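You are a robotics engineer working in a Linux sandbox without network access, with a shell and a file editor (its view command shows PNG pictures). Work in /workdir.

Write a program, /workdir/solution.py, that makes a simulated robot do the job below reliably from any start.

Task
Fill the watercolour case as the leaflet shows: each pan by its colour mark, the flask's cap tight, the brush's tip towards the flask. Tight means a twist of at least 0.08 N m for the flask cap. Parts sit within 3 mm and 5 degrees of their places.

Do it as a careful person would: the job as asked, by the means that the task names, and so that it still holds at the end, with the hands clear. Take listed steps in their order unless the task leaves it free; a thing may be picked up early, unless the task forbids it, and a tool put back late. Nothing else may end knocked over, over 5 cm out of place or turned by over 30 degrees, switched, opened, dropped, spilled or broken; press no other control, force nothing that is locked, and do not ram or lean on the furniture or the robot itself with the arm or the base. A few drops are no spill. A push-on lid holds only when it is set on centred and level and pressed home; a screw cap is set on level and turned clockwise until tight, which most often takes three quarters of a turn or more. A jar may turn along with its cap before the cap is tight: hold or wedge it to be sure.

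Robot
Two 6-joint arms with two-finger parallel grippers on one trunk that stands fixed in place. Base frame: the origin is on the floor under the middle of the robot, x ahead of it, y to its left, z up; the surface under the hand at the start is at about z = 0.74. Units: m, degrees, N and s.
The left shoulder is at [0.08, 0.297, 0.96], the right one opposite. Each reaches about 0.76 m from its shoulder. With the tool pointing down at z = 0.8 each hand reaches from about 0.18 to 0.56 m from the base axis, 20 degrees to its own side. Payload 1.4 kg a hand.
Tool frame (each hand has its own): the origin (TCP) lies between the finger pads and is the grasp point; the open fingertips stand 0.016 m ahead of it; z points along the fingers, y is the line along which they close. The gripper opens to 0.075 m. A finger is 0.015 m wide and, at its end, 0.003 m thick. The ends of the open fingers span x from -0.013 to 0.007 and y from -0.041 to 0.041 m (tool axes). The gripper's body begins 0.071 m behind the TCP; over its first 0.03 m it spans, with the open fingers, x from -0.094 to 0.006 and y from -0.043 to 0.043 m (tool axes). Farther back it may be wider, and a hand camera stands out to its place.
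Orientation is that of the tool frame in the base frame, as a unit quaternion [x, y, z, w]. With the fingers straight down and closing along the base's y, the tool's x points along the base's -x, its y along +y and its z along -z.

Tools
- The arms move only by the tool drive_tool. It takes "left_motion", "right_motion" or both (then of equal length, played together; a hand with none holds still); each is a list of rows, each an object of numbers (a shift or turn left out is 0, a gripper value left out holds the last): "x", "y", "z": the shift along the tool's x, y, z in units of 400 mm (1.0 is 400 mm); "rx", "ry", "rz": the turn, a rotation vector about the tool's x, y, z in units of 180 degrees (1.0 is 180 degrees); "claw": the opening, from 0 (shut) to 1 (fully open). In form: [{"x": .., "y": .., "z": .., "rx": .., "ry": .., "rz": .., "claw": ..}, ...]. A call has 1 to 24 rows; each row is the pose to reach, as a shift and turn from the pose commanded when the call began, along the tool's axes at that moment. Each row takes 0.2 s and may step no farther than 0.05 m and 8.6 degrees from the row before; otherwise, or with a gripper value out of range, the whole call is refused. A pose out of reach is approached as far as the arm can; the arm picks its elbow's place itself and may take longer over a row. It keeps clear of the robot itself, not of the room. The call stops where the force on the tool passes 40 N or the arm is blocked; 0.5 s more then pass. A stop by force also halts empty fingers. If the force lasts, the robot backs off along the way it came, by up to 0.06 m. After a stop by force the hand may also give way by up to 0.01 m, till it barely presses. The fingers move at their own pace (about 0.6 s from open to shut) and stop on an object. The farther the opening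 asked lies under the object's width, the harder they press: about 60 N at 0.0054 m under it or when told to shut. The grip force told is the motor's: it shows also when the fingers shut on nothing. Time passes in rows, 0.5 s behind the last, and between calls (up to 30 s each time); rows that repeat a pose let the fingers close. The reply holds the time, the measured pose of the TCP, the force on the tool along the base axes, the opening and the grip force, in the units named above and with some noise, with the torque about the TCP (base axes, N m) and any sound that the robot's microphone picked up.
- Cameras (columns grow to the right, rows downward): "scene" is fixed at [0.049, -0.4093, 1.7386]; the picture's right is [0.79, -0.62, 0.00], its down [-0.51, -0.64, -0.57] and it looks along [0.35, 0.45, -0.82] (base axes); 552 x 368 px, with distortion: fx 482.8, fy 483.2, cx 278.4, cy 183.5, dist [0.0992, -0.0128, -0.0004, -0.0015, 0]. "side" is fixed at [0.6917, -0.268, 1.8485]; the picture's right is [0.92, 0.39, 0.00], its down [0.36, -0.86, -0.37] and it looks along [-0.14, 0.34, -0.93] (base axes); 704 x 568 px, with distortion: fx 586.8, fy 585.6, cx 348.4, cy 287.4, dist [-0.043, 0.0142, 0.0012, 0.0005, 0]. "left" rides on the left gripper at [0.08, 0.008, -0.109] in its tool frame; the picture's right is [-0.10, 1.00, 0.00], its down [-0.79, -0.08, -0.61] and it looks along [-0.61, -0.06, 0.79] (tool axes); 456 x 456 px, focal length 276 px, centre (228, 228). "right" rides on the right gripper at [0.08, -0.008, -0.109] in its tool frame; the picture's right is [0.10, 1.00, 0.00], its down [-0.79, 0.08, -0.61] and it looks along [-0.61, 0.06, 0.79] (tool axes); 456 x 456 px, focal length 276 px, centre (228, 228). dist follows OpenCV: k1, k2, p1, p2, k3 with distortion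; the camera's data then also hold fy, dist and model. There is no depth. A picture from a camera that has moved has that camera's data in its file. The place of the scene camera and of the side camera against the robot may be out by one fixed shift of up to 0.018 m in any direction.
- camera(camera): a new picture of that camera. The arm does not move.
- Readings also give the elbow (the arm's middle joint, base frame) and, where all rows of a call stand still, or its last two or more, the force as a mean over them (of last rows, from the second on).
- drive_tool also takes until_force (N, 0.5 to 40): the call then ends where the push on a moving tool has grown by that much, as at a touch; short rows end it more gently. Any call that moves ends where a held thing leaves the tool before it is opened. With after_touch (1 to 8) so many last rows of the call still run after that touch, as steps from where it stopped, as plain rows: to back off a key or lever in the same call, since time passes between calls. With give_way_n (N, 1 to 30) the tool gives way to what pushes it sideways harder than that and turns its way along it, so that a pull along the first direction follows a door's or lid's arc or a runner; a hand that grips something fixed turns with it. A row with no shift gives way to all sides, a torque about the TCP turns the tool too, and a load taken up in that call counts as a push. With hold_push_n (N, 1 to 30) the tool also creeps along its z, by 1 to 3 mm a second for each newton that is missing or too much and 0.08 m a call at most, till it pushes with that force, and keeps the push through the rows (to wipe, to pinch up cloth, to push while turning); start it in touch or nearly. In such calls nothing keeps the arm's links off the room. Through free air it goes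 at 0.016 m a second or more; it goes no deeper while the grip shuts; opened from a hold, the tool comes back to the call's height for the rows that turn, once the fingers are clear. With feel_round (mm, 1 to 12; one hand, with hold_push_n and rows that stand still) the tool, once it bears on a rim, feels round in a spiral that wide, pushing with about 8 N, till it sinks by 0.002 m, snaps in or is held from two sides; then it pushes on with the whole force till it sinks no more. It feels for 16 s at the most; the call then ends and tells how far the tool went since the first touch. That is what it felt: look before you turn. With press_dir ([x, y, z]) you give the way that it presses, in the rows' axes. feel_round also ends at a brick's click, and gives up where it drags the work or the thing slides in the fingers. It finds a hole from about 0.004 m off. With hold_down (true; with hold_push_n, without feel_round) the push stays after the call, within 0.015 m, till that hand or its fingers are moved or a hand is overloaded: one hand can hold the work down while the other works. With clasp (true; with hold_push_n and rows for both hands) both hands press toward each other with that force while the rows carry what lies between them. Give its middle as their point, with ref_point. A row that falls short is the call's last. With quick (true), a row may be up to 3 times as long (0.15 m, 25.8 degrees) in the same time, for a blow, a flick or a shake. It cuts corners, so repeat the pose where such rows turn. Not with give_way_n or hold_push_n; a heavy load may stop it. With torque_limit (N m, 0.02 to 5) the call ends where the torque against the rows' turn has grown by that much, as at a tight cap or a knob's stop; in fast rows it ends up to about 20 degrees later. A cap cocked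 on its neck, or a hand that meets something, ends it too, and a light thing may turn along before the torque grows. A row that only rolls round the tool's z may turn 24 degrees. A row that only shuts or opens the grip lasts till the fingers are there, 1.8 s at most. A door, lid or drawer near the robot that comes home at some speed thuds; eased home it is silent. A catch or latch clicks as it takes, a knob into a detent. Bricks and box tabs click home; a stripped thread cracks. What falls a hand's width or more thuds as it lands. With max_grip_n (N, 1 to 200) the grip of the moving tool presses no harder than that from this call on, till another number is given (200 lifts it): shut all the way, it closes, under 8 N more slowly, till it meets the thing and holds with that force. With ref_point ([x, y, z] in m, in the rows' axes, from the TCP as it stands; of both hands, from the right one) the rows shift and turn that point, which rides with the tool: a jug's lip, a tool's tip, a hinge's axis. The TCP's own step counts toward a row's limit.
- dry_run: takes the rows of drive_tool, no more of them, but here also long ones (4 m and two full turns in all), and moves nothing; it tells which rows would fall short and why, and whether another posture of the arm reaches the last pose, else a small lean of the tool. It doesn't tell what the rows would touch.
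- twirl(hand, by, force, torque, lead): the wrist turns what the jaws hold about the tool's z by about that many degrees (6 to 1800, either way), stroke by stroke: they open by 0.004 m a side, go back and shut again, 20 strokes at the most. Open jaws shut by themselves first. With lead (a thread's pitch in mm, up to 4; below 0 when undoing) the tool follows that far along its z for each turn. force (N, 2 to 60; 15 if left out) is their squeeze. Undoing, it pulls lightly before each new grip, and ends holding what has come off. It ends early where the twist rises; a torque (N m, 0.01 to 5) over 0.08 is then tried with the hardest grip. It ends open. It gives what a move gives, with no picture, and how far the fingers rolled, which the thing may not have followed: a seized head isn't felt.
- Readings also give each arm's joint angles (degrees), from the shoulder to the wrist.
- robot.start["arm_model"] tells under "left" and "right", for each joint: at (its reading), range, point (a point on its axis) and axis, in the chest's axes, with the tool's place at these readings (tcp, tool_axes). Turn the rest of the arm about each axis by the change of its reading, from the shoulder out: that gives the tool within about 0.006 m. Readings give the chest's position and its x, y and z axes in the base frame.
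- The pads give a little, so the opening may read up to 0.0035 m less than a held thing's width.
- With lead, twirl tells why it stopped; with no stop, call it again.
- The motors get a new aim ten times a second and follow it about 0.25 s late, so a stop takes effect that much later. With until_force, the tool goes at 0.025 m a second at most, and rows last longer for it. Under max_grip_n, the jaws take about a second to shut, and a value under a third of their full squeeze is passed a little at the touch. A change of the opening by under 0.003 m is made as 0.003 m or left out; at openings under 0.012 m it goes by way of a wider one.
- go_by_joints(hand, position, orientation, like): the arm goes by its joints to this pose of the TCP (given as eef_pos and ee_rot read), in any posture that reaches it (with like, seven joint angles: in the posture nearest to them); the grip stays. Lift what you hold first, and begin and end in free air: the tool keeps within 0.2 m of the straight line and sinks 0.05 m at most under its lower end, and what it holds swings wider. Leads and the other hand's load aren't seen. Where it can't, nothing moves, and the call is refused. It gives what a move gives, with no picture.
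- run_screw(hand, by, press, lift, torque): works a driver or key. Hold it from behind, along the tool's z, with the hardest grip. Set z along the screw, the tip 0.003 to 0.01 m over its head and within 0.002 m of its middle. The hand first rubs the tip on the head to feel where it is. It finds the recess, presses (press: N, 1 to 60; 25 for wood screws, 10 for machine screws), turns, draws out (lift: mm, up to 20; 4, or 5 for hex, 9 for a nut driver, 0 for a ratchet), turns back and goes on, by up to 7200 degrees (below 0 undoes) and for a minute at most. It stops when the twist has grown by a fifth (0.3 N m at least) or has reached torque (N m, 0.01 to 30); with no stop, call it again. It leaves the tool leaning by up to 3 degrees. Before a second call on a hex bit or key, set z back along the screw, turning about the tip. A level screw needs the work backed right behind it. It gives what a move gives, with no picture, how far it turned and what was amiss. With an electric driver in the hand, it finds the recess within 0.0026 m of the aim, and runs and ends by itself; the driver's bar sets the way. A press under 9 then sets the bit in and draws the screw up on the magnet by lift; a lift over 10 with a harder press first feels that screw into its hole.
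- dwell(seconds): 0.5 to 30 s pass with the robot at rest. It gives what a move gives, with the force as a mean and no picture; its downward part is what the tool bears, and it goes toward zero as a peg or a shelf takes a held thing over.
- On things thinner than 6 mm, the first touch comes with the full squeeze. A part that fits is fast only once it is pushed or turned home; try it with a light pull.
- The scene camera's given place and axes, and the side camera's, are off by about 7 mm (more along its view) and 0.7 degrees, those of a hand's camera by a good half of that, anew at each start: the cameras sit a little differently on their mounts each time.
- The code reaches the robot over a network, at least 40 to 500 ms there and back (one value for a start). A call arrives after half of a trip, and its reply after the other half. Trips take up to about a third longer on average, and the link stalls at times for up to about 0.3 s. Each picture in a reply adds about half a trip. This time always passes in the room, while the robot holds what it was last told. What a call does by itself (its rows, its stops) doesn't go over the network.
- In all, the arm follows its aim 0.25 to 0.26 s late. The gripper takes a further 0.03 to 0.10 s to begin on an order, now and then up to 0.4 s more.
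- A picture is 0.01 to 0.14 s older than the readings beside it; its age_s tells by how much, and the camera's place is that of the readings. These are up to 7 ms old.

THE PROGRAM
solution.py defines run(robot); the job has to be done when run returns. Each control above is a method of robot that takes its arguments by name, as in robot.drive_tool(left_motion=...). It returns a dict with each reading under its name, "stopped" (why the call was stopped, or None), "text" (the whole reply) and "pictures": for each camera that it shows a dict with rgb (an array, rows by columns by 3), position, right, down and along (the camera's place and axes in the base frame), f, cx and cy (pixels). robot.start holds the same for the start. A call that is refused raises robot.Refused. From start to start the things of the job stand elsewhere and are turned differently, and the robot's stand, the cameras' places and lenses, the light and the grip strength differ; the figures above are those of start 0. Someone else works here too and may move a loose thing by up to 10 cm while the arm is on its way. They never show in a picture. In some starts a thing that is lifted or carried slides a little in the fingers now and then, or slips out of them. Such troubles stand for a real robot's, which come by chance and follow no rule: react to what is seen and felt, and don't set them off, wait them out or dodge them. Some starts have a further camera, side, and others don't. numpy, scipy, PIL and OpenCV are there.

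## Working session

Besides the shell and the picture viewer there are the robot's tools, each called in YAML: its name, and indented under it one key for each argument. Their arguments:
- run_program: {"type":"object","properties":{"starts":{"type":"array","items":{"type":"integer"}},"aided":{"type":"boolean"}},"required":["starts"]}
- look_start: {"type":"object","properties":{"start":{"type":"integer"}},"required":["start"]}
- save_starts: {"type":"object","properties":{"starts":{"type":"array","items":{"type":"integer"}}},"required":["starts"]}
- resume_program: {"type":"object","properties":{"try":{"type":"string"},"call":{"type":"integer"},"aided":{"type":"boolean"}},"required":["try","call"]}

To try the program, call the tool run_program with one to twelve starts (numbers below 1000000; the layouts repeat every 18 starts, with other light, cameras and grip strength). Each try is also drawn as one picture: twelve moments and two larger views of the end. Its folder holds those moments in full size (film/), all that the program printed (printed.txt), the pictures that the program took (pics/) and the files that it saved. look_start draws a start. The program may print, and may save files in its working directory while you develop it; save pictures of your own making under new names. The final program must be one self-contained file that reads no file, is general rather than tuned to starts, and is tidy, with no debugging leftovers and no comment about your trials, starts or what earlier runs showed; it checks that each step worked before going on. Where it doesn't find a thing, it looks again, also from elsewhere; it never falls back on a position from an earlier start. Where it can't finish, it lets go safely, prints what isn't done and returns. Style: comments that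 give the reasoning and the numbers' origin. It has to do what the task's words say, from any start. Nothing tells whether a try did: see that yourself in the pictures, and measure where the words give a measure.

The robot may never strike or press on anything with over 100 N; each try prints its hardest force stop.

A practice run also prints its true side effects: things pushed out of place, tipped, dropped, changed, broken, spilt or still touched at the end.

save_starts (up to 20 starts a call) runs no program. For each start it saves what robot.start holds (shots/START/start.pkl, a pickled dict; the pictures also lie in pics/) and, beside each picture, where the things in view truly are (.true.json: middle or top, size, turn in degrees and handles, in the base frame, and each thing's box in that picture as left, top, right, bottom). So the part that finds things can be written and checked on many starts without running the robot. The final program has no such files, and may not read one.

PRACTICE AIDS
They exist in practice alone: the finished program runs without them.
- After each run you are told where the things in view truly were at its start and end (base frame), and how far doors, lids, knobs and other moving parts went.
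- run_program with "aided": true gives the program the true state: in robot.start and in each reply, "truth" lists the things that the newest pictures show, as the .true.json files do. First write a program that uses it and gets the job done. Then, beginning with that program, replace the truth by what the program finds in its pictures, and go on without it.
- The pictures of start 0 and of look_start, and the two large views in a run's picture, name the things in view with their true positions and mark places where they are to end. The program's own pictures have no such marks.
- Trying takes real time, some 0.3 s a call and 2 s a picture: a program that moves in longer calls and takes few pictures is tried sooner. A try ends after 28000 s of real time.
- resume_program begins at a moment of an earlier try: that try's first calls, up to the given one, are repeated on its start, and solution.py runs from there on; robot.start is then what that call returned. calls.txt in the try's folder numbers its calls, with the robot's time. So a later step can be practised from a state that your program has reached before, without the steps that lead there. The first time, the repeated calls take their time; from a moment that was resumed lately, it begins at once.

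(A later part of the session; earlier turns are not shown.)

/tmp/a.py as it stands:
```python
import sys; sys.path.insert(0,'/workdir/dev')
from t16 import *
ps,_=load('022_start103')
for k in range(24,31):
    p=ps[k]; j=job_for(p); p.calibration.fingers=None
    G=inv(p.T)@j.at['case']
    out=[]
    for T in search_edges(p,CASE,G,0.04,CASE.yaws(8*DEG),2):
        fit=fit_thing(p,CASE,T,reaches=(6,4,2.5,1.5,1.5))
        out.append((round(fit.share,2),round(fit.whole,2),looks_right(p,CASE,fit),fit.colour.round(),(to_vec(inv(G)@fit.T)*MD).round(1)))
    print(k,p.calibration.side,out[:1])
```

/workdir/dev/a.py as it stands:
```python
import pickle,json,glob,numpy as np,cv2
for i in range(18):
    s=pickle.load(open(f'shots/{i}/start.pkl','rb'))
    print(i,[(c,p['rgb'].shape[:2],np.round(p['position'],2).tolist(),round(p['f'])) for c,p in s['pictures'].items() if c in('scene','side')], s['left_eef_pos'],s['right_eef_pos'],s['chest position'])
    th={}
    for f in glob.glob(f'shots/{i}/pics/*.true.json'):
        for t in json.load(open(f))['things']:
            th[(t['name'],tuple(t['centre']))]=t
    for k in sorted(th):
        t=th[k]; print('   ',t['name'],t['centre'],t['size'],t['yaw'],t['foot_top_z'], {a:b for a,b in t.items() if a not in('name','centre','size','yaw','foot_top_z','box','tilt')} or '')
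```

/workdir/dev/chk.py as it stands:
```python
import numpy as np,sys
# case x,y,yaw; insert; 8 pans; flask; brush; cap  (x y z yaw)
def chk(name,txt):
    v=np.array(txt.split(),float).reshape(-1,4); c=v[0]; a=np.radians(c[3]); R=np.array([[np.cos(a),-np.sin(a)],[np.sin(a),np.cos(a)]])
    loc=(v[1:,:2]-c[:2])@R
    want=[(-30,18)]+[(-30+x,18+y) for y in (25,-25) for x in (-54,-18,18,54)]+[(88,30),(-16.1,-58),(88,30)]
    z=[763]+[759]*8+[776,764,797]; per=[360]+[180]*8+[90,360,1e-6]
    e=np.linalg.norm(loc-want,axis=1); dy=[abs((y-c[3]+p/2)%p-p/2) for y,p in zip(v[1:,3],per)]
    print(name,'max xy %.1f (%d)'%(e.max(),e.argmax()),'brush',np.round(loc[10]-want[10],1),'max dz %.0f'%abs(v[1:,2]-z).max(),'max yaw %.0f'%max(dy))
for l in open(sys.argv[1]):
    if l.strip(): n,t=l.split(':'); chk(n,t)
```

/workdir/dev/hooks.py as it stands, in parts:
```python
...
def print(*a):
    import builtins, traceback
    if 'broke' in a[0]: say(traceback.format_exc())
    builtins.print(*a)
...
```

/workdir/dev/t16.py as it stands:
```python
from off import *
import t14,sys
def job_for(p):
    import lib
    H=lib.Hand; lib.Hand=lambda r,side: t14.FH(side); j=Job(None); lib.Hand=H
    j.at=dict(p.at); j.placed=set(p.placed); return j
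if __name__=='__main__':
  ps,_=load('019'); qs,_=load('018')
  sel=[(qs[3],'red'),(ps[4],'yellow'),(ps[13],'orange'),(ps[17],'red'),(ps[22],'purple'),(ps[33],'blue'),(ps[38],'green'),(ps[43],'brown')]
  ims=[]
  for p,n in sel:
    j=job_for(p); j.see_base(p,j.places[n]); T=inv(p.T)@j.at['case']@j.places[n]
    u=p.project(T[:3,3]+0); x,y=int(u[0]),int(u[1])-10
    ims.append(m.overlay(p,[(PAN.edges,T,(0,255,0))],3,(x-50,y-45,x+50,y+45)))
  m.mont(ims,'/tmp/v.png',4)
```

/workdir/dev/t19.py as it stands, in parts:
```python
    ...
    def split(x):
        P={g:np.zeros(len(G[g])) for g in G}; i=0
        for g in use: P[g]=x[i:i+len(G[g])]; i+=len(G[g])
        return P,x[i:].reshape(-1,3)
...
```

View /workdir/dev/v.png

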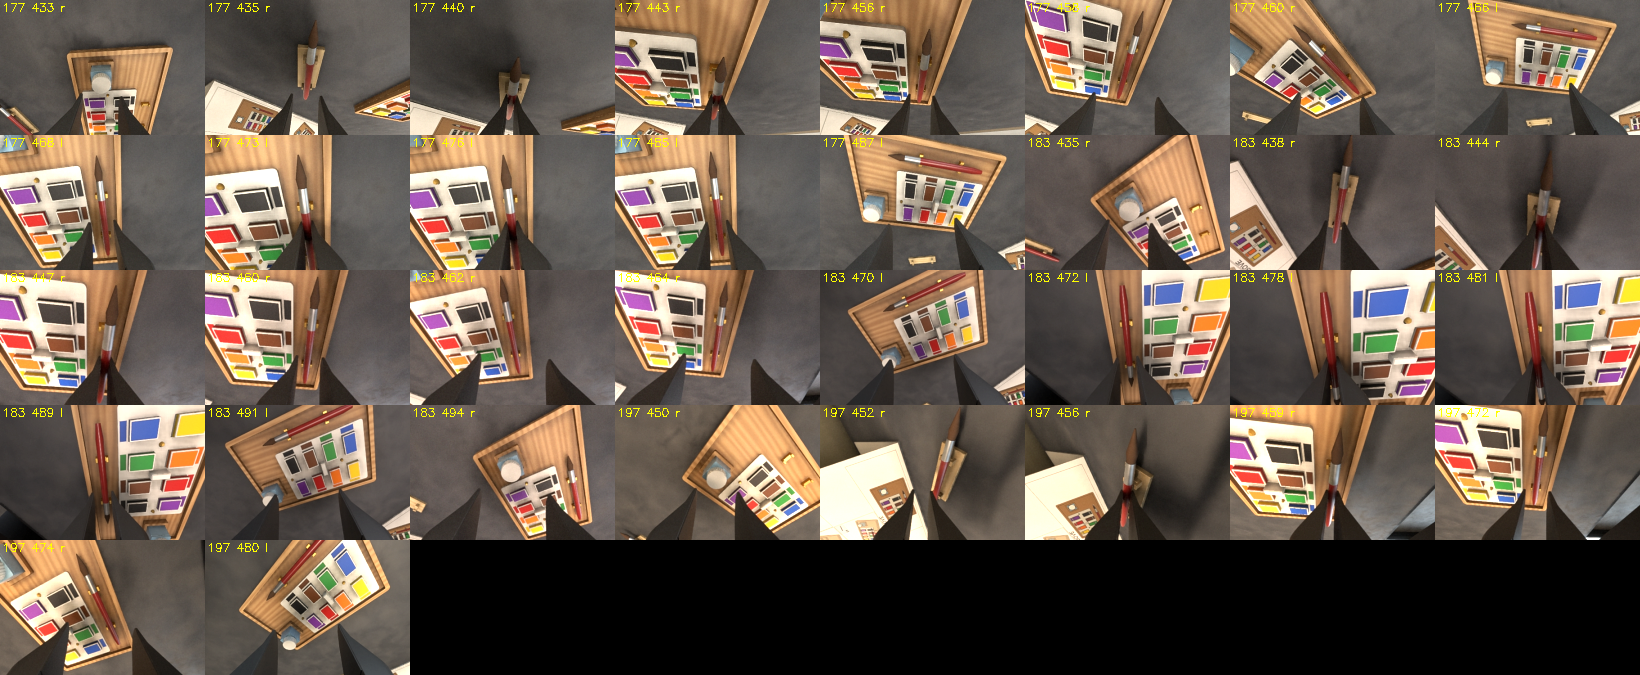

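run_program:
  starts: [1201,2318,3407,4512,5629,6734]

```text
start 1201: the program ran to its end; ended at 906 s after 459 calls; force stops 0; side effects: none; picture: runs/069_start1201/film.png
truly, at the start (base frame, m): watercolour case middle [0.59, -0.098, 0.752], turned 178.0 degrees; pan insert middle [0.639, 0.163, 0.751], turned -85.0 degrees; paint pan middle [0.275, -0.239, 0.747], turned 90.0 degrees; paint pan middle [0.529, 0.045, 0.747], turned -1.0 degrees; paint pan middle [0.301, 0.192, 0.747], turned 30.0 degrees; paint pan middle [0.314, -0.335, 0.747], turned 30.0 degrees; paint pan middle [0.349, -0.028, 0.747], turned -135.0 degrees; paint pan middle [0.537, -0.31, 0.747], turned 51.0 degrees; paint pan middle [0.429, -0.339, 0.747], turned -90.0 degrees; paint pan middle [0.479, 0.249, 0.747], turned 41.0 degrees; water flask middle [0.597, -0.28, 0.764], turned 146.0 degrees; wash brush middle [0.699, -0.281, 0.757], turned -75.0 degrees; flask cap middle [0.441, -0.26, 0.747], turned 115.0 degrees
truly, at the end (base frame, m): watercolour case middle [0.361, -0.083, 0.752], turned 175.0 degrees; pan insert middle [0.389, -0.103, 0.763], turned 175.0 degrees; paint pan middle [0.44, -0.133, 0.759], turned 175.0 degrees; paint pan middle [0.405, -0.13, 0.759], turned -5.0 degrees; paint pan middle [0.369, -0.127, 0.759], turned -5.0 degrees; paint pan middle [0.333, -0.124, 0.759], turned 175.0 degrees; paint pan middle [0.444, -0.084, 0.759], turned 175.0 degrees; paint pan middle [0.409, -0.081, 0.759], turned 175.0 degrees; paint pan middle [0.373, -0.077, 0.759], turned -5.0 degrees; paint pan middle [0.338, -0.074, 0.759], turned -5.0 degrees; water flask middle [0.271, -0.105, 0.776], turned -97.0 degrees; wash brush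 middle [0.38, -0.027, 0.764], turned 175.0 degrees; flask cap middle [0.271, -0.105, 0.797], turned -133.0 degrees
The case is filled.

start 2318: the program ran to its end; ended at 894 s after 478 calls; force stops 0; side effects: none; picture: runs/069_start2318/film.png
truly, at the start (base frame, m): watercolour case middle [0.562, 0.071, 0.752], turned -89.0 degrees; pan insert middle [0.568, 0.425, 0.751], turned -153.0 degrees; paint pan middle [0.447, -0.172, 0.747], turned -77.0 degrees; paint pan middle [0.312, 0.17, 0.747], turned -47.0 degrees; paint pan middle [0.397, 0.34, 0.747], turned 180.0 degrees; paint pan middle [0.582, -0.37, 0.747], turned -93.0 degrees; paint pan middle [0.274, 0.104, 0.747], turned -109.0 degrees; paint pan middle [0.373, -0.033, 0.747], turned -75.0 degrees; paint pan middle [0.448, -0.333, 0.747], turned -43.0 degrees; paint pan middle [0.521, 0.255, 0.747], turned 132.0 degrees; water flask middle [0.514, -0.112, 0.764], turned 125.0 degrees; wash brush middle [0.626, -0.192, 0.757], turned -111.0 degrees; flask cap middle [0.393, -0.139, 0.747], turned -54.0 degrees
truly, at the end (base frame, m): watercolour case middle [0.398, 0.046, 0.752], turned -136.0 degrees; pan insert middle [0.432, 0.054, 0.763], turned -136.0 degrees; paint pan middle [0.488, 0.073, 0.759], turned -136.0 degrees; paint pan middle [0.462, 0.048, 0.759], turned -136.0 degrees; paint pan middle [0.436, 0.023, 0.759], turned 44.0 degrees; paint pan middle [0.41, -0.002, 0.759], turned -136.0 degrees; paint pan middle [0.454, 0.109, 0.759], turned -136.0 degrees; paint pan middle [0.427, 0.084, 0.759], turned -136.0 degrees; paint pan middle [0.402, 0.058, 0.759], turned 44.0 degrees; paint pan middle [0.376, 0.033, 0.759], turned 44.0 degrees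; water flask middle [0.355, -0.037, 0.776], turned 134.0 degrees; wash brush middle [0.37, 0.099, 0.764], turned -136.0 degrees; flask cap middle [0.355, -0.037, 0.797], turned 148.0 degrees
The case is filled.

start 3407: the program ran to its end; ended at 964 s after 426 calls; force stops 0; side effects: none; picture: runs/069_start3407/film.png
truly, at the start (base frame, m): watercolour case middle [0.49, -0.08, 0.752], turned -90.0 degrees; pan insert middle [0.588, 0.141, 0.751], turned 169.0 degrees; paint pan middle [0.346, -0.254, 0.747], turned -88.0 degrees; paint pan middle [0.323, 0.123, 0.747], turned -91.0 degrees; paint pan middle [0.407, 0.224, 0.747], turned 170.0 degrees; paint pan middle [0.395, -0.422, 0.747], turned 31.0 degrees; paint pan middle [0.461, 0.165, 0.747], turned 120.0 degrees; paint pan middle [0.541, -0.244, 0.747], turned -90.0 degrees; paint pan middle [0.476, -0.263, 0.747], turned -66.0 degrees; paint pan middle [0.335, 0.264, 0.747], turned -139.0 degrees; water flask middle [0.599, -0.305, 0.764], turned -74.0 degrees; wash brush middle [0.671, -0.235, 0.757], turned -79.0 degrees; flask cap middle [0.511, -0.353, 0.747], turned -21.0 degrees
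truly, at the end (base frame, m): watercolour case middle [0.364, -0.051, 0.752], turned -93.0 degrees; pan insert middle [0.383, -0.022, 0.763], turned -93.0 degrees; paint pan middle [0.41, 0.031, 0.759], turned -92.0 degrees; paint pan middle [0.409, -0.005, 0.759], turned -93.0 degrees; paint pan middle [0.407, -0.041, 0.759], turned 87.0 degrees; paint pan middle [0.406, -0.077, 0.759], turned 88.0 degrees; paint pan middle [0.359, 0.033, 0.759], turned 87.0 degrees; paint pan middle [0.358, -0.003, 0.759], turned -92.0 degrees; paint pan middle [0.357, -0.039, 0.759], turned 87.0 degrees; paint pan middle [0.355, -0.074, 0.759], turned -92.0 degrees; water flask middle [0.39, -0.141, 0.776], turned -94.0 degrees; wash brush middle [0.307, -0.034, 0.764], turned -93.0 degrees; flask cap middle [0.39, -0.141, 0.797], turned 41.0 degrees
The case is filled.

start 4512: the program ran to its end; ended at 817 s after 439 calls; force stops 0; side effects: none; picture: runs/069_start4512/film.png
truly, at the start (base frame, m): watercolour case middle [0.528, 0.024, 0.752], turned 6.0 degrees; pan insert middle [0.592, 0.222, 0.751], turned 0.0 degrees; paint pan middle [0.541, -0.201, 0.747], turned -59.0 degrees; paint pan middle [0.484, 0.366, 0.747], turned -102.0 degrees; paint pan middle [0.33, 0.382, 0.747], turned -53.0 degrees; paint pan middle [0.441, -0.316, 0.747], turned 160.0 degrees; paint pan middle [0.432, 0.153, 0.747], turned 125.0 degrees; paint pan middle [0.362, -0.142, 0.747], turned -146.0 degrees; paint pan middle [0.412, -0.207, 0.747], turned 110.0 degrees; paint pan middle [0.363, 0.297, 0.747], turned 29.0 degrees; water flask middle [0.493, -0.115, 0.764], turned -83.0 degrees; wash brush middle [0.615, -0.193, 0.757], turned -63.0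 degrees; flask cap middle [0.562, -0.307, 0.747], turned -80.0 degrees
truly, at the end (base frame, m): watercolour case middle [0.369, -0.026, 0.752], turned -61.0 degrees; pan insert middle [0.37, 0.01, 0.763], turned -61.0 degrees; paint pan middle [0.365, 0.069, 0.759], turned -61.0 degrees; paint pan middle [0.383, 0.037, 0.759], turned -61.0 degrees; paint pan middle [0.4, 0.006, 0.759], turned -61.0 degrees; paint pan middle [0.418, -0.026, 0.759], turned 119.0 degrees; paint pan middle [0.322, 0.044, 0.759], turned 119.0 degrees; paint pan middle [0.339, 0.013, 0.759], turned -61.0 degrees; paint pan middle [0.356, -0.018, 0.759], turned 119.0 degrees; paint pan middle [0.374, -0.049, 0.759], turned 119.0 degrees; water flask middle [0.438, -0.088, 0.776], turned 28.0 degrees; wash brush middle [0.311, -0.042, 0.764], turned -61.0 degrees; flask cap middle [0.438, -0.088, 0.797], turned 128.0 degrees
The case is filled.

start 5629: the program ran to its end; ended at 825 s after 423 calls; force stops 0; side effects: none; picture: runs/069_start5629/film.png
truly, at the start (base frame, m): watercolour case middle [0.59, -0.098, 0.752], turned 178.0 degrees; pan insert middle [0.639, 0.163, 0.751], turned -85.0 degrees; paint pan middle [0.275, -0.239, 0.747], turned 90.0 degrees; paint pan middle [0.529, 0.045, 0.747], turned -1.0 degrees; paint pan middle [0.301, 0.192, 0.747], turned 30.0 degrees; paint pan middle [0.314, -0.335, 0.747], turned 30.0 degrees; paint pan middle [0.349, -0.028, 0.747], turned -135.0 degrees; paint pan middle [0.537, -0.31, 0.747], turned 51.0 degrees; paint pan middle [0.429, -0.339, 0.747], turned -90.0 degrees; paint pan middle [0.479, 0.249, 0.747], turned 41.0 degrees; water flask middle [0.597, -0.28, 0.764], turned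 146.0 degrees; wash brush middle [0.699, -0.281, 0.757], turned -75.0 degrees; flask cap middle [0.441, -0.26, 0.747], turned 115.0 degrees; brush rest middle [0.697, -0.273, 0.748], turned -75.0 degrees
truly, at the end (base frame, m): watercolour case middle [0.363, -0.085, 0.752], turned 175.0 degrees; pan insert middle [0.391, -0.104, 0.763], turned 175.0 degrees; paint pan middle [0.443, -0.134, 0.759], turned 175.0 degrees; paint pan middle [0.407, -0.131, 0.759], turned -5.0 degrees; paint pan middle [0.371, -0.128, 0.759], turned -5.0 degrees; paint pan middle [0.335, -0.125, 0.759], turned 175.0 degrees; paint pan middle [0.447, -0.085, 0.759], turned 175.0 degrees; paint pan middle [0.411, -0.082, 0.759], turned 175.0 degrees; paint pan middle [0.375, -0.078, 0.759], turned -5.0 degrees; paint pan middle [0.339, -0.075, 0.759], turned -5.0 degrees; water flask middle [0.272, -0.107, 0.776], turned -97.0 degrees; wash brush middle [0.382, -0.028, 0.764], turned 175.0 degrees; flask cap middle [0.272, -0.107, 0.797], turned -125.0 degrees
The case is filled.

start 6734: the program ran to its end; ended at 933 s after 503 calls; force stops 0; side effects: none; picture: runs/069_start6734/film.png
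truly, at the start (base frame, m): watercolour case middle [0.708, -0.102, 0.752], turned 19.0 degrees; pan insert middle [0.726, 0.266, 0.751], turned -176.0 degrees; paint pan middle [0.434, -0.282, 0.747], turned -96.0 degrees; paint pan middle [0.389, -0.007, 0.747], turned 66.0 degrees; paint pan middle [0.562, 0.121, 0.747], turned -52.0 degrees; paint pan middle [0.504, -0.489, 0.747], turned 92.0 degrees; paint pan middle [0.434, -0.117, 0.747], turned 0.0 degrees; paint pan middle [0.514, -0.215, 0.747], turned -25.0 degrees; paint pan middle [0.564, -0.294, 0.747], turned -110.0 degrees; paint pan middle [0.457, 0.125, 0.747], turned 175.0 degrees; water flask middle [0.656, -0.284, 0.764], turned 94.0 degrees; wash brush middle [0.77, -0.344, 0.757], turned -116.0 degrees; flask cap middle [0.546, -0.422, 0.747], turned 16.0 degrees
truly, at the end (base frame, m): watercolour case middle [0.366, -0.093, 0.752], turned 66.0 degrees; pan insert middle [0.337, -0.112, 0.763], turned 66.0 degrees; paint pan middle [0.292, -0.152, 0.759], turned -114.0 degrees; paint pan middle [0.307, -0.119, 0.759], turned 66.0 degrees; paint pan middle [0.322, -0.086, 0.759], turned -114.0 degrees; paint pan middle [0.337, -0.053, 0.759], turned 66.0 degrees; paint pan middle [0.338, -0.172, 0.759], turned 66.0 degrees; paint pan middle [0.353, -0.139, 0.759], turned 66.0 degrees; paint pan middle [0.368, -0.107, 0.759], turned -114.0 degrees; paint pan middle [0.382, -0.074, 0.759], turned -114.0 degrees; water flask middle [0.375, 0.0, 0.776], turned 64.0 degrees; wash brush middle [0.412, -0.132, 0.764], turned 66.0 degrees; flask cap middle [0.375, 0.0, 0.797], turned -69.0 degrees
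The case is filled.
```

```bash
cd /workdir; cat > dev/ends069.txt <<'E'
1201: 361 -83 752 175 389 -103 763 175 440 -133 759 175 405 -130 759 -5 369 -127 759 -5 333 -124 759 175 444 -84 759 175 409 -81 759 175 373 -77 759 -5 338 -74 759 -5 271 -105 776 -97 380 -27 764 175 271 -105 797 -133
2318: 398 46 752 -136 432 54 763 -136 488 73 759 -136 462 48 759 -136 436 23 759 44 410 -2 759 -136 454 109 759 -136 427 84 759 -136 402 58 759 44 376 33 759 44 355 -37 776 134 370 99 764 -136 355 -37 797 148
3407: 364 -51 752 -93 383 -22 763 -93 410 31 759 -92 409 -5 759 -93 407 -41 759 87 406 -77 759 88 359 33 759 87 358 -3 759 -92 357 -39 759 87 355 -74 759 -92 390 -141 776 -94 307 -34 764 -93 390 -141 797 41
4512: 369 -26 752 -61 370 10 763 -61 365 69 759 -61 383 37 759 -61 400 6 759 -61 418 -26 759 119 322 44 759 119 339 13 759 -61 356 -18 759 119 374 -49 759 119 438 -88 776 28 311 -42 764 -61 438 -88 797 128
5629: 363 -85 752 175 391 -104 763 175 443 -134 759 175 407 -131 759 -5 371 -128 759 -5 335 -125 759 175 447 -85 759 175 411 -82 759 175 375 -78 759 -5 339 -75 759 -5 272 -107 776 -97 382 -28 764 175 272 -107 797 -125
6734: 366 -93 752 66 337 -112 763 66 292 -152 759 -114 307 -119 759 66 322 -86 759 -114 337 -53 759 66 338 -172 759 66 353 -139 759 66 368 -107 759 -114 382 -74 759 -114 375 0 776 64 412 -132 764 66 375 0 797 -69
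E
python dev/chk.py dev/ends069.txt; cat > dev/ev2.py <<'E'
import glob,sys
for r in sorted(glob.glob('/workdir/runs/%s_*'%sys.argv[1])):
    L=[l.split() for l in open(r+'/calls.txt')]
    gj=[int(l[0]) for l in L if l[3]=='go_by_joints']
    cams=[int(l[0]) for l in L if l[3]=='camera']
    long=[(a,b-a) for a,b in zip(cams,cams[1:]) if b-a>14]
    print(r.split('start')[-1],len(L),'pics',len(cams),'joints at',gj,'long',long)
E
python dev/ev2.py 069
```

```text
1201 max xy 2.1 (10) brush [2.1 0.6] max dz 0 max yaw 2
2318 max xy 1.4 (7) brush [-0.6  0.4] max dz 0 max yaw 0
3407 max xy 2.4 (5) brush [2.1 0.2] max dz 0 max yaw 1
4512 max xy 2.0 (10) brush [ 2.  -0.5] max dz 0 max yaw 1
5629 max xy 2.2 (10) brush [ 2.1 -0.4] max dz 0 max yaw 2
6734 max xy 1.1 (0) brush [-0.8  0.1] max dz 0 max yaw 2
1201 459 pics 105 joints at [427] long [(358, 70)]
2318 478 pics 109 joints at [452, 475] long [(390, 63)]
3407 426 pics 103 joints at [399] long [(341, 59)]
4512 439 pics 103 joints at [413, 436] long [(349, 65)]
5629 423 pics 100 joints at [399] long [(336, 64)]
6734 503 pics 117 joints at [179, 465, 500] long [(387, 79)]
```

run_program:
  starts: [7203,8104,9006,10807,12608,14409]

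```text
start 7203: the program ran to its end; ended at 847 s after 435 calls; force stops 0; side effects: none; picture: runs/070_start7203/film.png
truly, at the start (base frame, m): watercolour case middle [0.524, 0.094, 0.752], turned -94.0 degrees; pan insert middle [0.745, 0.333, 0.751], turned 168.0 degrees; paint pan middle [0.376, -0.032, 0.747], turned 5.0 degrees; paint pan middle [0.354, 0.263, 0.747], turned -146.0 degrees; paint pan middle [0.442, 0.402, 0.747], turned -19.0 degrees; paint pan middle [0.272, -0.194, 0.747], turned 137.0 degrees; paint pan middle [0.288, 0.124, 0.747], turned -71.0 degrees; paint pan middle [0.45, -0.159, 0.747], turned -109.0 degrees; paint pan middle [0.339, -0.136, 0.747], turned -5.0 degrees; paint pan middle [0.288, 0.206, 0.747], turned 151.0 degrees; water flask middle [0.455, -0.078, 0.764], turned 100.0 degrees; wash brush middle [0.611, -0.18, 0.757], turned -89.0 degrees; flask cap middle [0.481, -0.216, 0.747], turned -125.0 degrees
truly, at the end (base frame, m): watercolour case middle [0.391, 0.044, 0.752], turned -112.0 degrees; pan insert middle [0.419, 0.065, 0.763], turned -112.0 degrees; paint pan middle [0.462, 0.105, 0.759], turned 67.0 degrees; paint pan middle [0.449, 0.072, 0.759], turned -112.0 degrees; paint pan middle [0.435, 0.038, 0.759], turned -112.0 degrees; paint pan middle [0.421, 0.005, 0.759], turned 68.0 degrees; paint pan middle [0.416, 0.124, 0.759], turned -112.0 degrees; paint pan middle [0.402, 0.091, 0.759], turned -112.0 degrees; paint pan middle [0.389, 0.058, 0.759], turned -112.0 degrees; paint pan middle [0.375, 0.024, 0.759], turned 68.0 degrees; water flask middle [0.385, -0.049, 0.776], turned 156.0 degrees; wash brush middle [0.343, 0.08, 0.764], turned -112.0 degrees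; flask cap middle [0.385, -0.049, 0.797], turned -117.0 degrees
The case is filled.

start 8104: the program ran to its end; ended at 832 s after 446 calls; force stops 0; side effects: none; picture: runs/070_start8104/film.png
truly, at the start (base frame, m): watercolour case middle [0.594, -0.059, 0.752], turned -8.0 degrees; pan insert middle [0.675, 0.167, 0.751], turned 8.0 degrees; paint pan middle [0.288, -0.217, 0.747], turned -106.0 degrees; paint pan middle [0.341, 0.013, 0.747], turned -25.0 degrees; paint pan middle [0.528, 0.388, 0.747], turned -19.0 degrees; paint pan middle [0.478, -0.415, 0.747], turned 21.0 degrees; paint pan middle [0.46, 0.119, 0.747], turned 86.0 degrees; paint pan middle [0.577, -0.235, 0.747], turned -59.0 degrees; paint pan middle [0.413, -0.275, 0.747], turned -150.0 degrees; paint pan middle [0.549, 0.107, 0.747], turned 98.0 degrees; water flask middle [0.48, -0.292, 0.764], turned -72.0 degrees; wash brush middle [0.723, -0.348, 0.757], turned -71.0 degrees; flask cap middle [0.577, -0.371, 0.747], turned 7.0 degrees
truly, at the end (base frame, m): watercolour case middle [0.401, -0.082, 0.752], turned -55.0 degrees; pan insert middle [0.399, -0.046, 0.763], turned -56.0 degrees; paint pan middle [0.389, 0.012, 0.759], turned -56.0 degrees; paint pan middle [0.409, -0.018, 0.759], turned 124.0 degrees; paint pan middle [0.429, -0.048, 0.759], turned -55.0 degrees; paint pan middle [0.45, -0.077, 0.759], turned 124.0 degrees; paint pan middle [0.347, -0.016, 0.759], turned 125.0 degrees; paint pan middle [0.368, -0.046, 0.759], turned 125.0 degrees; paint pan middle [0.388, -0.076, 0.759], turned 125.0 degrees; paint pan middle [0.409, -0.105, 0.759], turned 125.0 degrees; water flask middle [0.475, -0.138, 0.776], turned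 -146.0 degrees; wash brush middle [0.344, -0.103, 0.764], turned -56.0 degrees; flask cap middle [0.475, -0.138, 0.797], turned -140.0 degrees
The case is filled.

start 9006: the program ran to its end; ended at 977 s after 503 calls; force stops 0; side effects: none; picture: runs/070_start9006/film.png
truly, at the start (base frame, m): watercolour case middle [0.642, 0.05, 0.752], turned 161.0 degrees; pan insert middle [0.637, 0.35, 0.751], turned 110.0 degrees; paint pan middle [0.346, -0.111, 0.747], turned 44.0 degrees; paint pan middle [0.352, 0.223, 0.747], turned -86.0 degrees; paint pan middle [0.462, 0.476, 0.747], turned 97.0 degrees; paint pan middle [0.521, -0.241, 0.747], turned -132.0 degrees; paint pan middle [0.443, 0.164, 0.747], turned -164.0 degrees; paint pan middle [0.433, 0.037, 0.747], turned -1.0 degrees; paint pan middle [0.324, -0.192, 0.747], turned -2.0 degrees; paint pan middle [0.342, 0.298, 0.747], turned -121.0 degrees; water flask middle [0.489, -0.109, 0.764], turned 150.0 degrees; wash brush middle [0.633, -0.239, 0.757], turned -73.0 degrees; flask cap middle [0.421, -0.176, 0.747], turned -55.0 degrees; brush rest middle [0.631, -0.231, 0.748], turned -73.0 degrees
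truly, at the end (base frame, m): watercolour case middle [0.36, 0.042, 0.752], turned -178.0 degrees; pan insert middle [0.391, 0.024, 0.763], turned -179.0 degrees; paint pan middle [0.446, 0.001, 0.759], turned -178.0 degrees; paint pan middle [0.409, 0.0, 0.759], turned -178.0 degrees; paint pan middle [0.374, -0.001, 0.759], turned 2.0 degrees; paint pan middle [0.337, -0.002, 0.759], turned 2.0 degrees; paint pan middle [0.444, 0.05, 0.759], turned -179.0 degrees; paint pan middle [0.408, 0.049, 0.759], turned 1.0 degrees; paint pan middle [0.373, 0.049, 0.759], turned 1.0 degrees; paint pan middle [0.336, 0.048, 0.759], turned -178.0 degrees; water flask middle [0.273, 0.009, 0.776], turned -89.0 degrees; wash brush middle [0.375, 0.1, 0.764], turned -179.0 degrees; flask cap middle [0.273, 0.009, 0.797], turned 66.0 degrees
The case is filled.

start 10807: the program ran to its end; ended at 1020 s after 502 calls; force stops 0; side effects: none; picture: runs/070_start10807/film.png
truly, at the start (base frame, m): watercolour case middle [0.605, 0.009, 0.752], turned 163.0 degrees; pan insert middle [0.679, 0.322, 0.751], turned 92.0 degrees; paint pan middle [0.354, -0.092, 0.747], turned -130.0 degrees; paint pan middle [0.42, 0.178, 0.747], turned 45.0 degrees; paint pan middle [0.332, 0.251, 0.747], turned -70.0 degrees; paint pan middle [0.421, -0.245, 0.747], turned 171.0 degrees; paint pan middle [0.49, 0.176, 0.747], turned 9.0 degrees; paint pan middle [0.427, -0.09, 0.747], turned 90.0 degrees; paint pan middle [0.36, -0.225, 0.747], turned 143.0 degrees; paint pan middle [0.454, 0.282, 0.747], turned -77.0 degrees; water flask middle [0.541, -0.161, 0.764], turned 57.0 degrees; wash brush middle [0.659, -0.245, 0.757], turned -92.0 degrees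; flask cap middle [0.451, -0.15, 0.747], turned -125.0 degrees; brush rest middle [0.659, -0.236, 0.748], turned -92.0 degrees
truly, at the end (base frame, m): watercolour case middle [0.378, 0.031, 0.752], turned 177.0 degrees; pan insert middle [0.408, 0.012, 0.763], turned 177.0 degrees; paint pan middle [0.461, -0.017, 0.759], turned -3.0 degrees; paint pan middle [0.425, -0.014, 0.759], turned -3.0 degrees; paint pan middle [0.389, -0.012, 0.759], turned 177.0 degrees; paint pan middle [0.353, -0.01, 0.759], turned 177.0 degrees; paint pan middle [0.464, 0.034, 0.759], turned -3.0 degrees; paint pan middle [0.428, 0.036, 0.759], turned 177.0 degrees; paint pan middle [0.392, 0.037, 0.759], turned 177.0 degrees; paint pan middle [0.356, 0.04, 0.759], turned 177.0 degrees; water flask middle [0.289, 0.006, 0.776], turned 86.0 degrees; wash brush middle [0.397, 0.089, 0.764], turned 177.0 degrees; flask cap middle [0.289, 0.006, 0.797], turned -68.0 degrees
The case is filled.

start 12608: the program ran to its end; ended at 794 s after 428 calls; force stops 0; side effects: none; picture: runs/070_start12608/film.png
truly, at the start (base frame, m): watercolour case middle [0.471, -0.151, 0.752], turned -86.0 degrees; pan insert middle [0.691, 0.159, 0.751], turned -179.0 degrees; paint pan middle [0.462, -0.419, 0.747], turned -94.0 degrees; paint pan middle [0.289, 0.002, 0.747], turned 130.0 degrees; paint pan middle [0.3, 0.088, 0.747], turned 168.0 degrees; paint pan middle [0.446, -0.574, 0.747], turned 64.0 degrees; paint pan middle [0.388, 0.036, 0.747], turned -1.0 degrees; paint pan middle [0.281, -0.341, 0.747], turned -146.0 degrees; paint pan middle [0.328, -0.428, 0.747], turned 134.0 degrees; paint pan middle [0.502, 0.111, 0.747], turned 136.0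 degrees; water flask middle [0.517, -0.325, 0.764], turned -145.0 degrees; wash brush middle [0.59, -0.364, 0.757], turned -90.0 degrees; flask cap middle [0.44, -0.477, 0.747], turned -30.0 degrees; brush rest middle [0.59, -0.356, 0.748], turned -90.0 degrees
truly, at the end (base frame, m): watercolour case middle [0.471, -0.151, 0.752], turned -86.0 degrees; pan insert middle [0.487, -0.119, 0.763], turned -86.0 degrees; paint pan middle [0.508, -0.064, 0.759], turned -86.0 degrees; paint pan middle [0.511, -0.1, 0.759], turned 94.0 degrees; paint pan middle [0.513, -0.136, 0.759], turned 94.0 degrees; paint pan middle [0.516, -0.171, 0.759], turned 94.0 degrees; paint pan middle [0.459, -0.067, 0.759], turned -86.0 degrees; paint pan middle [0.461, -0.103, 0.759], turned -87.0 degrees; paint pan middle [0.463, -0.138, 0.759], turned 94.0 degrees; paint pan middle [0.465, -0.175, 0.759], turned -86.0 degrees; water flask middle [0.507, -0.237, 0.776], turned -178.0 degrees; wash brush middle [0.412, -0.139, 0.764], turned -86.0 degrees; flask cap middle [0.507, -0.237, 0.797], turned 152.0 degrees
The case is filled.

start 14409: the program ran to its end; ended at 1031 s after 539 calls; force stops 0; side effects: none; picture: runs/070_start14409/film.png
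truly, at the start (base frame, m): watercolour case middle [0.6, 0.014, 0.752], turned -19.0 degrees; pan insert middle [0.591, 0.251, 0.751], turned -12.0 degrees; paint pan middle [0.391, -0.184, 0.747], turned -122.0 degrees; paint pan middle [0.345, 0.266, 0.747], turned 86.0 degrees; paint pan middle [0.463, 0.42, 0.747], turned 20.0 degrees; paint pan middle [0.296, -0.289, 0.747], turned -30.0 degrees; paint pan middle [0.404, 0.281, 0.747], turned -16.0 degrees; paint pan middle [0.382, 0.04, 0.747], turned -83.0 degrees; paint pan middle [0.414, -0.245, 0.747], turned -23.0 degrees; paint pan middle [0.348, 0.358, 0.747], turned -5.0 degrees; water flask middle [0.55, -0.147, 0.764], turned 170.0 degrees; wash brush middle [0.663, -0.202, 0.757], turned -119.0 degrees; flask cap middle [0.538, -0.225, 0.747], turned 153.0 degrees
truly, at the end (base frame, m): watercolour case middle [0.377, 0.041, 0.752], turned -75.0 degrees; pan insert middle [0.386, 0.075, 0.763], turned -75.0 degrees; paint pan middle [0.396, 0.134, 0.759], turned -75.0 degrees; paint pan middle [0.406, 0.099, 0.759], turned 105.0 degrees; paint pan middle [0.415, 0.064, 0.759], turned -75.0 degrees; paint pan middle [0.425, 0.03, 0.759], turned -75.0 degrees; paint pan middle [0.348, 0.121, 0.759], turned -75.0 degrees; paint pan middle [0.358, 0.086, 0.759], turned 105.0 degrees; paint pan middle [0.366, 0.051, 0.759], turned 105.0 degrees; paint pan middle [0.376, 0.017, 0.759], turned -75.0 degrees; water flask middle [0.429, -0.036, 0.776], turned -76.0 degrees; wash brush middle [0.316, 0.043, 0.764], turned -75.0 degrees; flask cap middle [0.429, -0.036, 0.797], turned 30.0 degrees
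The case is filled.
```

```bash
cd /workdir; cat > dev/ends070.txt <<'E'
7203: 391 44 752 -112 419 65 763 -112 462 105 759 67 449 72 759 -112 435 38 759 -112 421 5 759 68 416 124 759 -112 402 91 759 -112 389 58 759 -112 375 24 759 68 385 -49 776 156 343 80 764 -112 385 -49 797 -117
8104: 401 -82 752 -55 399 -46 763 -56 389 12 759 -56 409 -18 759 124 429 -48 759 -55 450 -77 759 124 347 -16 759 125 368 -46 759 125 388 -76 759 125 409 -105 759 125 475 -138 776 -146 344 -103 764 -56 475 -138 797 -140
9006: 360 42 752 -178 391 24 763 -179 446 1 759 -178 409 0 759 -178 374 -1 759 2 337 -2 759 2 444 50 759 -179 408 49 759 1 373 49 759 1 336 48 759 -178 273 9 776 -89 375 100 764 -179 273 9 797 66
10807: 378 31 752 177 408 12 763 177 461 -17 759 -3 425 -14 759 -3 389 -12 759 177 353 -10 759 177 464 34 759 -3 428 36 759 177 392 37 759 177 356 40 759 177 289 6 776 86 397 89 764 177 289 6 797 -68
12608: 471 -151 752 -86 487 -119 763 -86 508 -64 759 -86 511 -100 759 94 513 -136 759 94 516 -171 759 94 459 -67 759 -86 461 -103 759 -87 463 -138 759 94 465 -175 759 -86 507 -237 776 -178 412 -139 764 -86 507 -237 797 152
14409: 377 41 752 -75 386 75 763 -75 396 134 759 -75 406 99 759 105 415 64 759 -75 425 30 759 -75 348 121 759 -75 358 86 759 105 366 51 759 105 376 17 759 -75 429 -36 776 -76 316 43 764 -75 429 -36 797 30
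E
python dev/chk.py dev/ends070.txt; python dev/ev2.py 070; grep -l -i leaflet dev/x*.py dev/t*.py dev/meas*.py; ls -d runs/047* runs/048*; ls runs/047*/ runs/047*/pics | head -60; ls -t dev/*.png /workdir/*.png /workdir/*.md 2>/dev/null | head -20; cat dev/x13.py dev/x14.py | head -60
```

```text
7203 max xy 1.1 (4) brush [0.7 0. ] max dz 0 max yaw 2
8104 max xy 1.5 (9) brush [ 0.6 -0.7] max dz 0 max yaw 1
9006 max xy 1.9 (5) brush [-0.9  0.6] max dz 0 max yaw 1
10807 max xy 1.8 (5) brush [ 0.2 -0.9] max dz 0 max yaw 1
12608 max xy 1.5 (7) brush [ 0. -0.] max dz 0 max yaw 2
14409 max xy 1.7 (10) brush [-1.6 -0.4] max dz 0 max yaw 1
10807 502 pics 109 joints at [88, 94, 466, 499] long [(397, 70)]
12608 428 pics 100 joints at [142, 406] long [(332, 75)]
14409 539 pics 122 joints at [340, 345, 456, 481] long [(358, 27), (385, 72)]
7203 435 pics 107 joints at [408, 429] long [(351, 58)]
8104 446 pics 105 joints at [422] long [(351, 72)]
9006 503 pics 107 joints at [476, 500] long [(396, 81)]
runs/047_start12
runs/048_start12
runs/047_start12/:
calls.txt
dev.txt
film
film.png
log.pkl
moves.pkl
pics
printed.txt
solution.py
states.pkl

runs/047_start12/pics:
000_left.json
000_left.png
000_right.json
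000_right.png
000_scene.json
000_scene.png
000_side.json
000_side.png
002_left.json
002_left.png
004_right.json
004_right.png
010_right.json
010_right.png
dev/v.png
import random, os
random.seed(os.getcwd()); DROPPED = set()
_travel = Hand.travel
def _dropping(self, T, height=TABLE + 0.1, gap=None):
    h = self.hold
    if h and h.name in LAST['job'].places and h.name not in DROPPED and sys._getframe(1).f_code.co_name == 'carry':
        DROPPED.add(h.name)
        if random.random() < {'flask': 1, 'cap': 1, 'insert': 0, 'brush': 0.7}.get(h.name, 0.45):
            path = self.route(T, height); k = random.randint(1, len(path) - 1) if len(path) > 1 else 0
            if k: self.follow(path[:k])
            self.follow(path[k:k + 2], h.width + 0.008, 0)
            say('DROP', h.name, k, len(path), fp(h.pose))
            self.fingers(0)
            return False
    return _travel(self, T, height, gap)
Hand.travel = _dropping
def run(robot):
    try: _run(Counted(robot))
    finally: dump()
def tip_var(self, hold, goal, attempt, variant):
    hand, kind, ways, dip = hold.hand, hold.kind, [], 5.5 * MM
    rim = shift(z=self.ENTRY[kind]) @ goal
    for sx, sy in itertools.product((1, -1), repeat=2):
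        corner = shift(*kind.half * (sx, sy))
        tilt = np.array([0, 0, 0, *(1.5 * MM / kind.half[::-1] * (-sy, sx)), 0])
        def held(out, depth, share):
            return rim @ corner @ shift(*np.multiply(out, (sx, sy)), -depth) @ from_vec(share * tilt) @ inv(corner)
        d = dip + 0.5 * MM
        zig = {1: [(5, -2), (0, 6), (6, 1), (5, 5)], 2: [(4, 4), (-1, 8), (8, -1), (1, 6), (5, 3)]}[variant]
        way = [held(-3.5 * MM, -6 * MM, 1), held(-3.5 * MM, dip, 1), *[held(np.array(z) * MM, d, 1) for z in zig],
               held(4 * MM, dip + 0.5 * MM, 0), held(0, self.ENTRY[kind] + 2.5 * MM, 0)]
        tools = np.array(way) @ hold.grasp
        gap = min(self.clearance(T @ hold.grasp, hold.width, hold.name)
                  for T in (held(-3.5 * MM, 2.5 * MM, 1), held(0, 3 * MM, 1)))
        if kind is PAN:
            gap = min(gap, self.distances(apply(way[0], kind.footprint), hold.name).min())
        ways.append((strain(hand, tools).max() + max(0, 4 * MM - gap) / MM, tools, corner, sx, sy))
    ways.sort(key=lambda way: way[0])
    ways = [w for w in ways if w[0] <= ways[0][0] + 3]
    cost, tools, corner, sx, sy = ways[attempt % len(ways)]
    out = []
    def note():
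        v = to_vec(inv(rim @ corner) @ hold.pose @ corner); out.append(str((v * MD * (sx, sy, 1, -sy, sx, 1))[:3]))
    first, *rest = tools
    hand.move(shift(z=8 * MM) @ first, first, speed=0.04)
    self.settle(hand, first, tries=3 if variant == 0 else 5); note()
    hand.move(rest[0], speed=0.02); note()
    lag = 0
    if 0:
        lag = np.clip(hand.pose[2, 3] - rest[0][2, 3] - (dip - 3 * MM), 0, 5 * MM)
        hand.move(shift(z=-lag) @ rest[0], speed=0.02); note()
    for T in rest[1:]:
        hand.move(shift(z=-lag) @ T, speed=0.02); note()
    ok = self.is_down(hold, goal, attempt)
    say('TIP', variant, (sx, sy), ok, ' '.join(out))
    return ok

def run(robot):
    robot = Counted(robot); job = restore(robot, '049_start143', 237)
    try:
```

```bash
cd /workdir; grep -n -i -E "leaflet|16\.1|homograph|getPerspective" dev/t*.py dev/meas*.py dev/x*.py dev/a.py | cut -c1-160 | head -20; for r in runs/0[0-3]*; do [ -f $r/printed.txt ] && echo -n "$r:$(ls $r/pics | wc -l) "; done; echo; ls -la dev/*.py | awk '{print $6,$7,$8,$9}' | sort -k3 | sed -n 1,200p | grep -E "meas|t[0-9]\.py|t1[0-9]|t2[0-9]|t3[0-9]|t4[0-3]" | tr '\n' ';'
```

```text
runs/020_start0:170 runs/021_start0:40 runs/022_start101:1012 runs/022_start102:386 runs/022_start103:442 runs/023_start102:26 runs/024_start102:40 runs/025_start102:18 runs/026_start102:26 runs/027_start101:220 runs/027_start102:424 runs/027_start103:466 runs/027_start110:740 runs/028_start103:58 runs/029_start103:56 runs/030_start102:14 runs/030_start103:14 runs/030_start110:14 runs/030_start111:14 runs/031_start102:376 runs/031_start103:514 runs/031_start110:658 runs/031_start111:416 runs/032_start112:602 runs/032_start113:288 runs/032_start114:458 runs/032_start115:370 runs/032_start116:334 runs/032_start117:662 runs/033_start117:22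 runs/034_start117:14 runs/035_start117:12 runs/036_start116:76 runs/037_start118:212 runs/037_start119:210 runs/037_start120:214 runs/037_start121:226 runs/037_start122:240 runs/037_start123:498 runs/038_start124:204 runs/038_start125:202 runs/038_start126:214 runs/038_start127:280 runs/038_start128:206 runs/038_start129:210 runs/038_start130:188 runs/038_start135:192 runs/039_start127:10 
Dec 25 11:53 dev/meas1.py;Dec 25 11:54 dev/t1.py;Dec 25 12:11 dev/meas2.py;Dec 25 12:13 dev/t2.py;Dec 25 12:13 dev/t3.py;Dec 25 12:15 dev/t4.py;Dec 25 12:17 dev/t5.py;Dec 25 12:18 dev/t6.py;Dec 25 12:20 dev/t7.py;Dec 25 12:22 dev/t8.py;Dec 25 12:22 dev/t9.py;Dec 25 12:31 dev/t10.py;Dec 25 12:31 dev/t11.py;Dec 25 12:32 dev/t12.py;Dec 25 12:45 dev/t13.py;Dec 25 13:06 dev/meas3.py;Dec 25 13:21 dev/t15.py;Dec 25 13:21 dev/t16.py;Dec 25 13:21 dev/t17.py;Dec 25 13:40 dev/t14.py;Dec 25 14:47 dev/t18.py;Dec 25 14:48 dev/t19.py;Dec 25 14:50 dev/t20.py;Dec 25 14:50 dev/t21.py;Dec 25 15:39 dev/t22.py;Dec 25 16:02 dev/t23.py;Dec 25 16:36 dev/t30.py;Dec 25 17:08 dev/t31.py;Dec 25 22:40 dev/t40.py;Dec 25 22:40 dev/t41.py;Dec 25 23:18 dev/t42.py;Dec 25 23:18 dev/t43.py;
```

View /workdir/start0/pics/000_side.png

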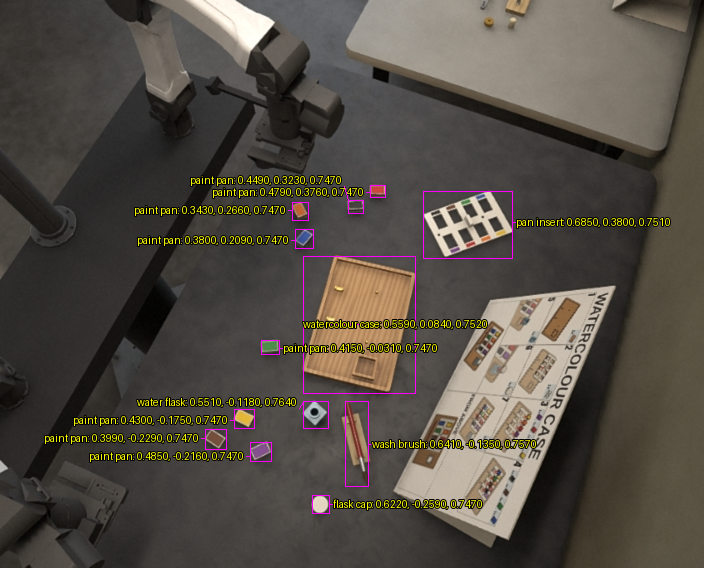

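```bash
cd /workdir; ls runs/048_start12/pics | grep png | tr '\n' ' '; tail -32 runs/048_start12/solution.py; ls -t /tmp/*.py /tmp/*.png 2>/dev/null | head -20
```

```text
000_left.png 000_right.png 000_scene.png 000_side.png 002_left.png 004_right.png 010_right.png 012_right.png 015_right.png 017_right.png 019_right.png             return r
        setattr(Job, n, g)
    _wrap()
_init = Job.__init__
def _logged_init(self, robot):
    _init(self, robot); LAST['job'] = self
Job.__init__ = _logged_init
_run = run
MOVES = []
_follow = Hand.follow
def _logged_follow(self, path, gap=None, rest=1, **o):
    q0 = self.q; was = self.astray
    r = _follow(self, path, gap, rest, **o)
    MOVES.append(dict(side=self.side, q0=q0, path=self.calibration.readings(np.array(path)), cmd=joints_for(self.side, self.command), q=self.q, ok=r and not was and not self.astray,
                      rest=rest, by=sys._getframe(1).f_code.co_name, by2=sys._getframe(2).f_code.co_name, held=self.hold.name if self.hold else None, call=CALLS[0]))
    return r
Hand.follow = _logged_follow
_dump = dump
def dump(extra=None):
    _dump(extra); pickle.dump(MOVES, open('moves.pkl', 'wb'))
def run(robot):
    try:
        job = Job(Counted(robot))
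        hand = job.hands[1]; job.use(hand); target = np.array([0.77, -0.06, 0.785]); opts = []
        for x, y, z, head, lean in itertools.product(np.arange(0.55, 0.74, 0.02), np.arange(-0.2, 0.0, 0.02), np.arange(0.8, 0.9, 0.02), (0, 15, 30), range(20, 70, 10)):
            T = tool_pose((x, y, z), head * DEG, lean * DEG)
            c = apply(inv(T @ hand.calibration.mount), target); u = c[:2] / c[2] * 276
            if hand.margin(T) > 5 * DEG and abs(u[0]) < 30 and u[1] < 20 and x < 0.66 + (z - 0.74) * 0.5: opts.append((norm(c), x, y, z, head, lean))
        opts.sort(); say(opts[:40:8])
        for _, x, y, z, head, lean in opts[:40:8][::-1]:
            hand.travel(tool_pose((x, y, z), head * DEG, lean * DEG), z, Hand.FULL_GAP); hand.look()
    finally: dump()
/tmp/v.png
/tmp/e1.py
/tmp/a.py
/tmp/a.png
/tmp/p2_nodist.py
/tmp/w.png
/tmp/e3.png
/tmp/e2.png
/tmp/e1.png
/tmp/e0.png
/tmp/l.png
/tmp/m2.png
/tmp/m1.png
```

```bash
cd /workdir; python - <<'E'
import cv2,numpy as np
ims=[cv2.resize(cv2.imread(f'runs/048_start12/pics/{k}_right.png')[:310],None,fx=1.3,fy=1.3,interpolation=cv2.INTER_CUBIC) for k in ('015','017','019')]
cv2.imwrite('dev/v.png',np.hstack(ims))
E
```

```text
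(no output)
```

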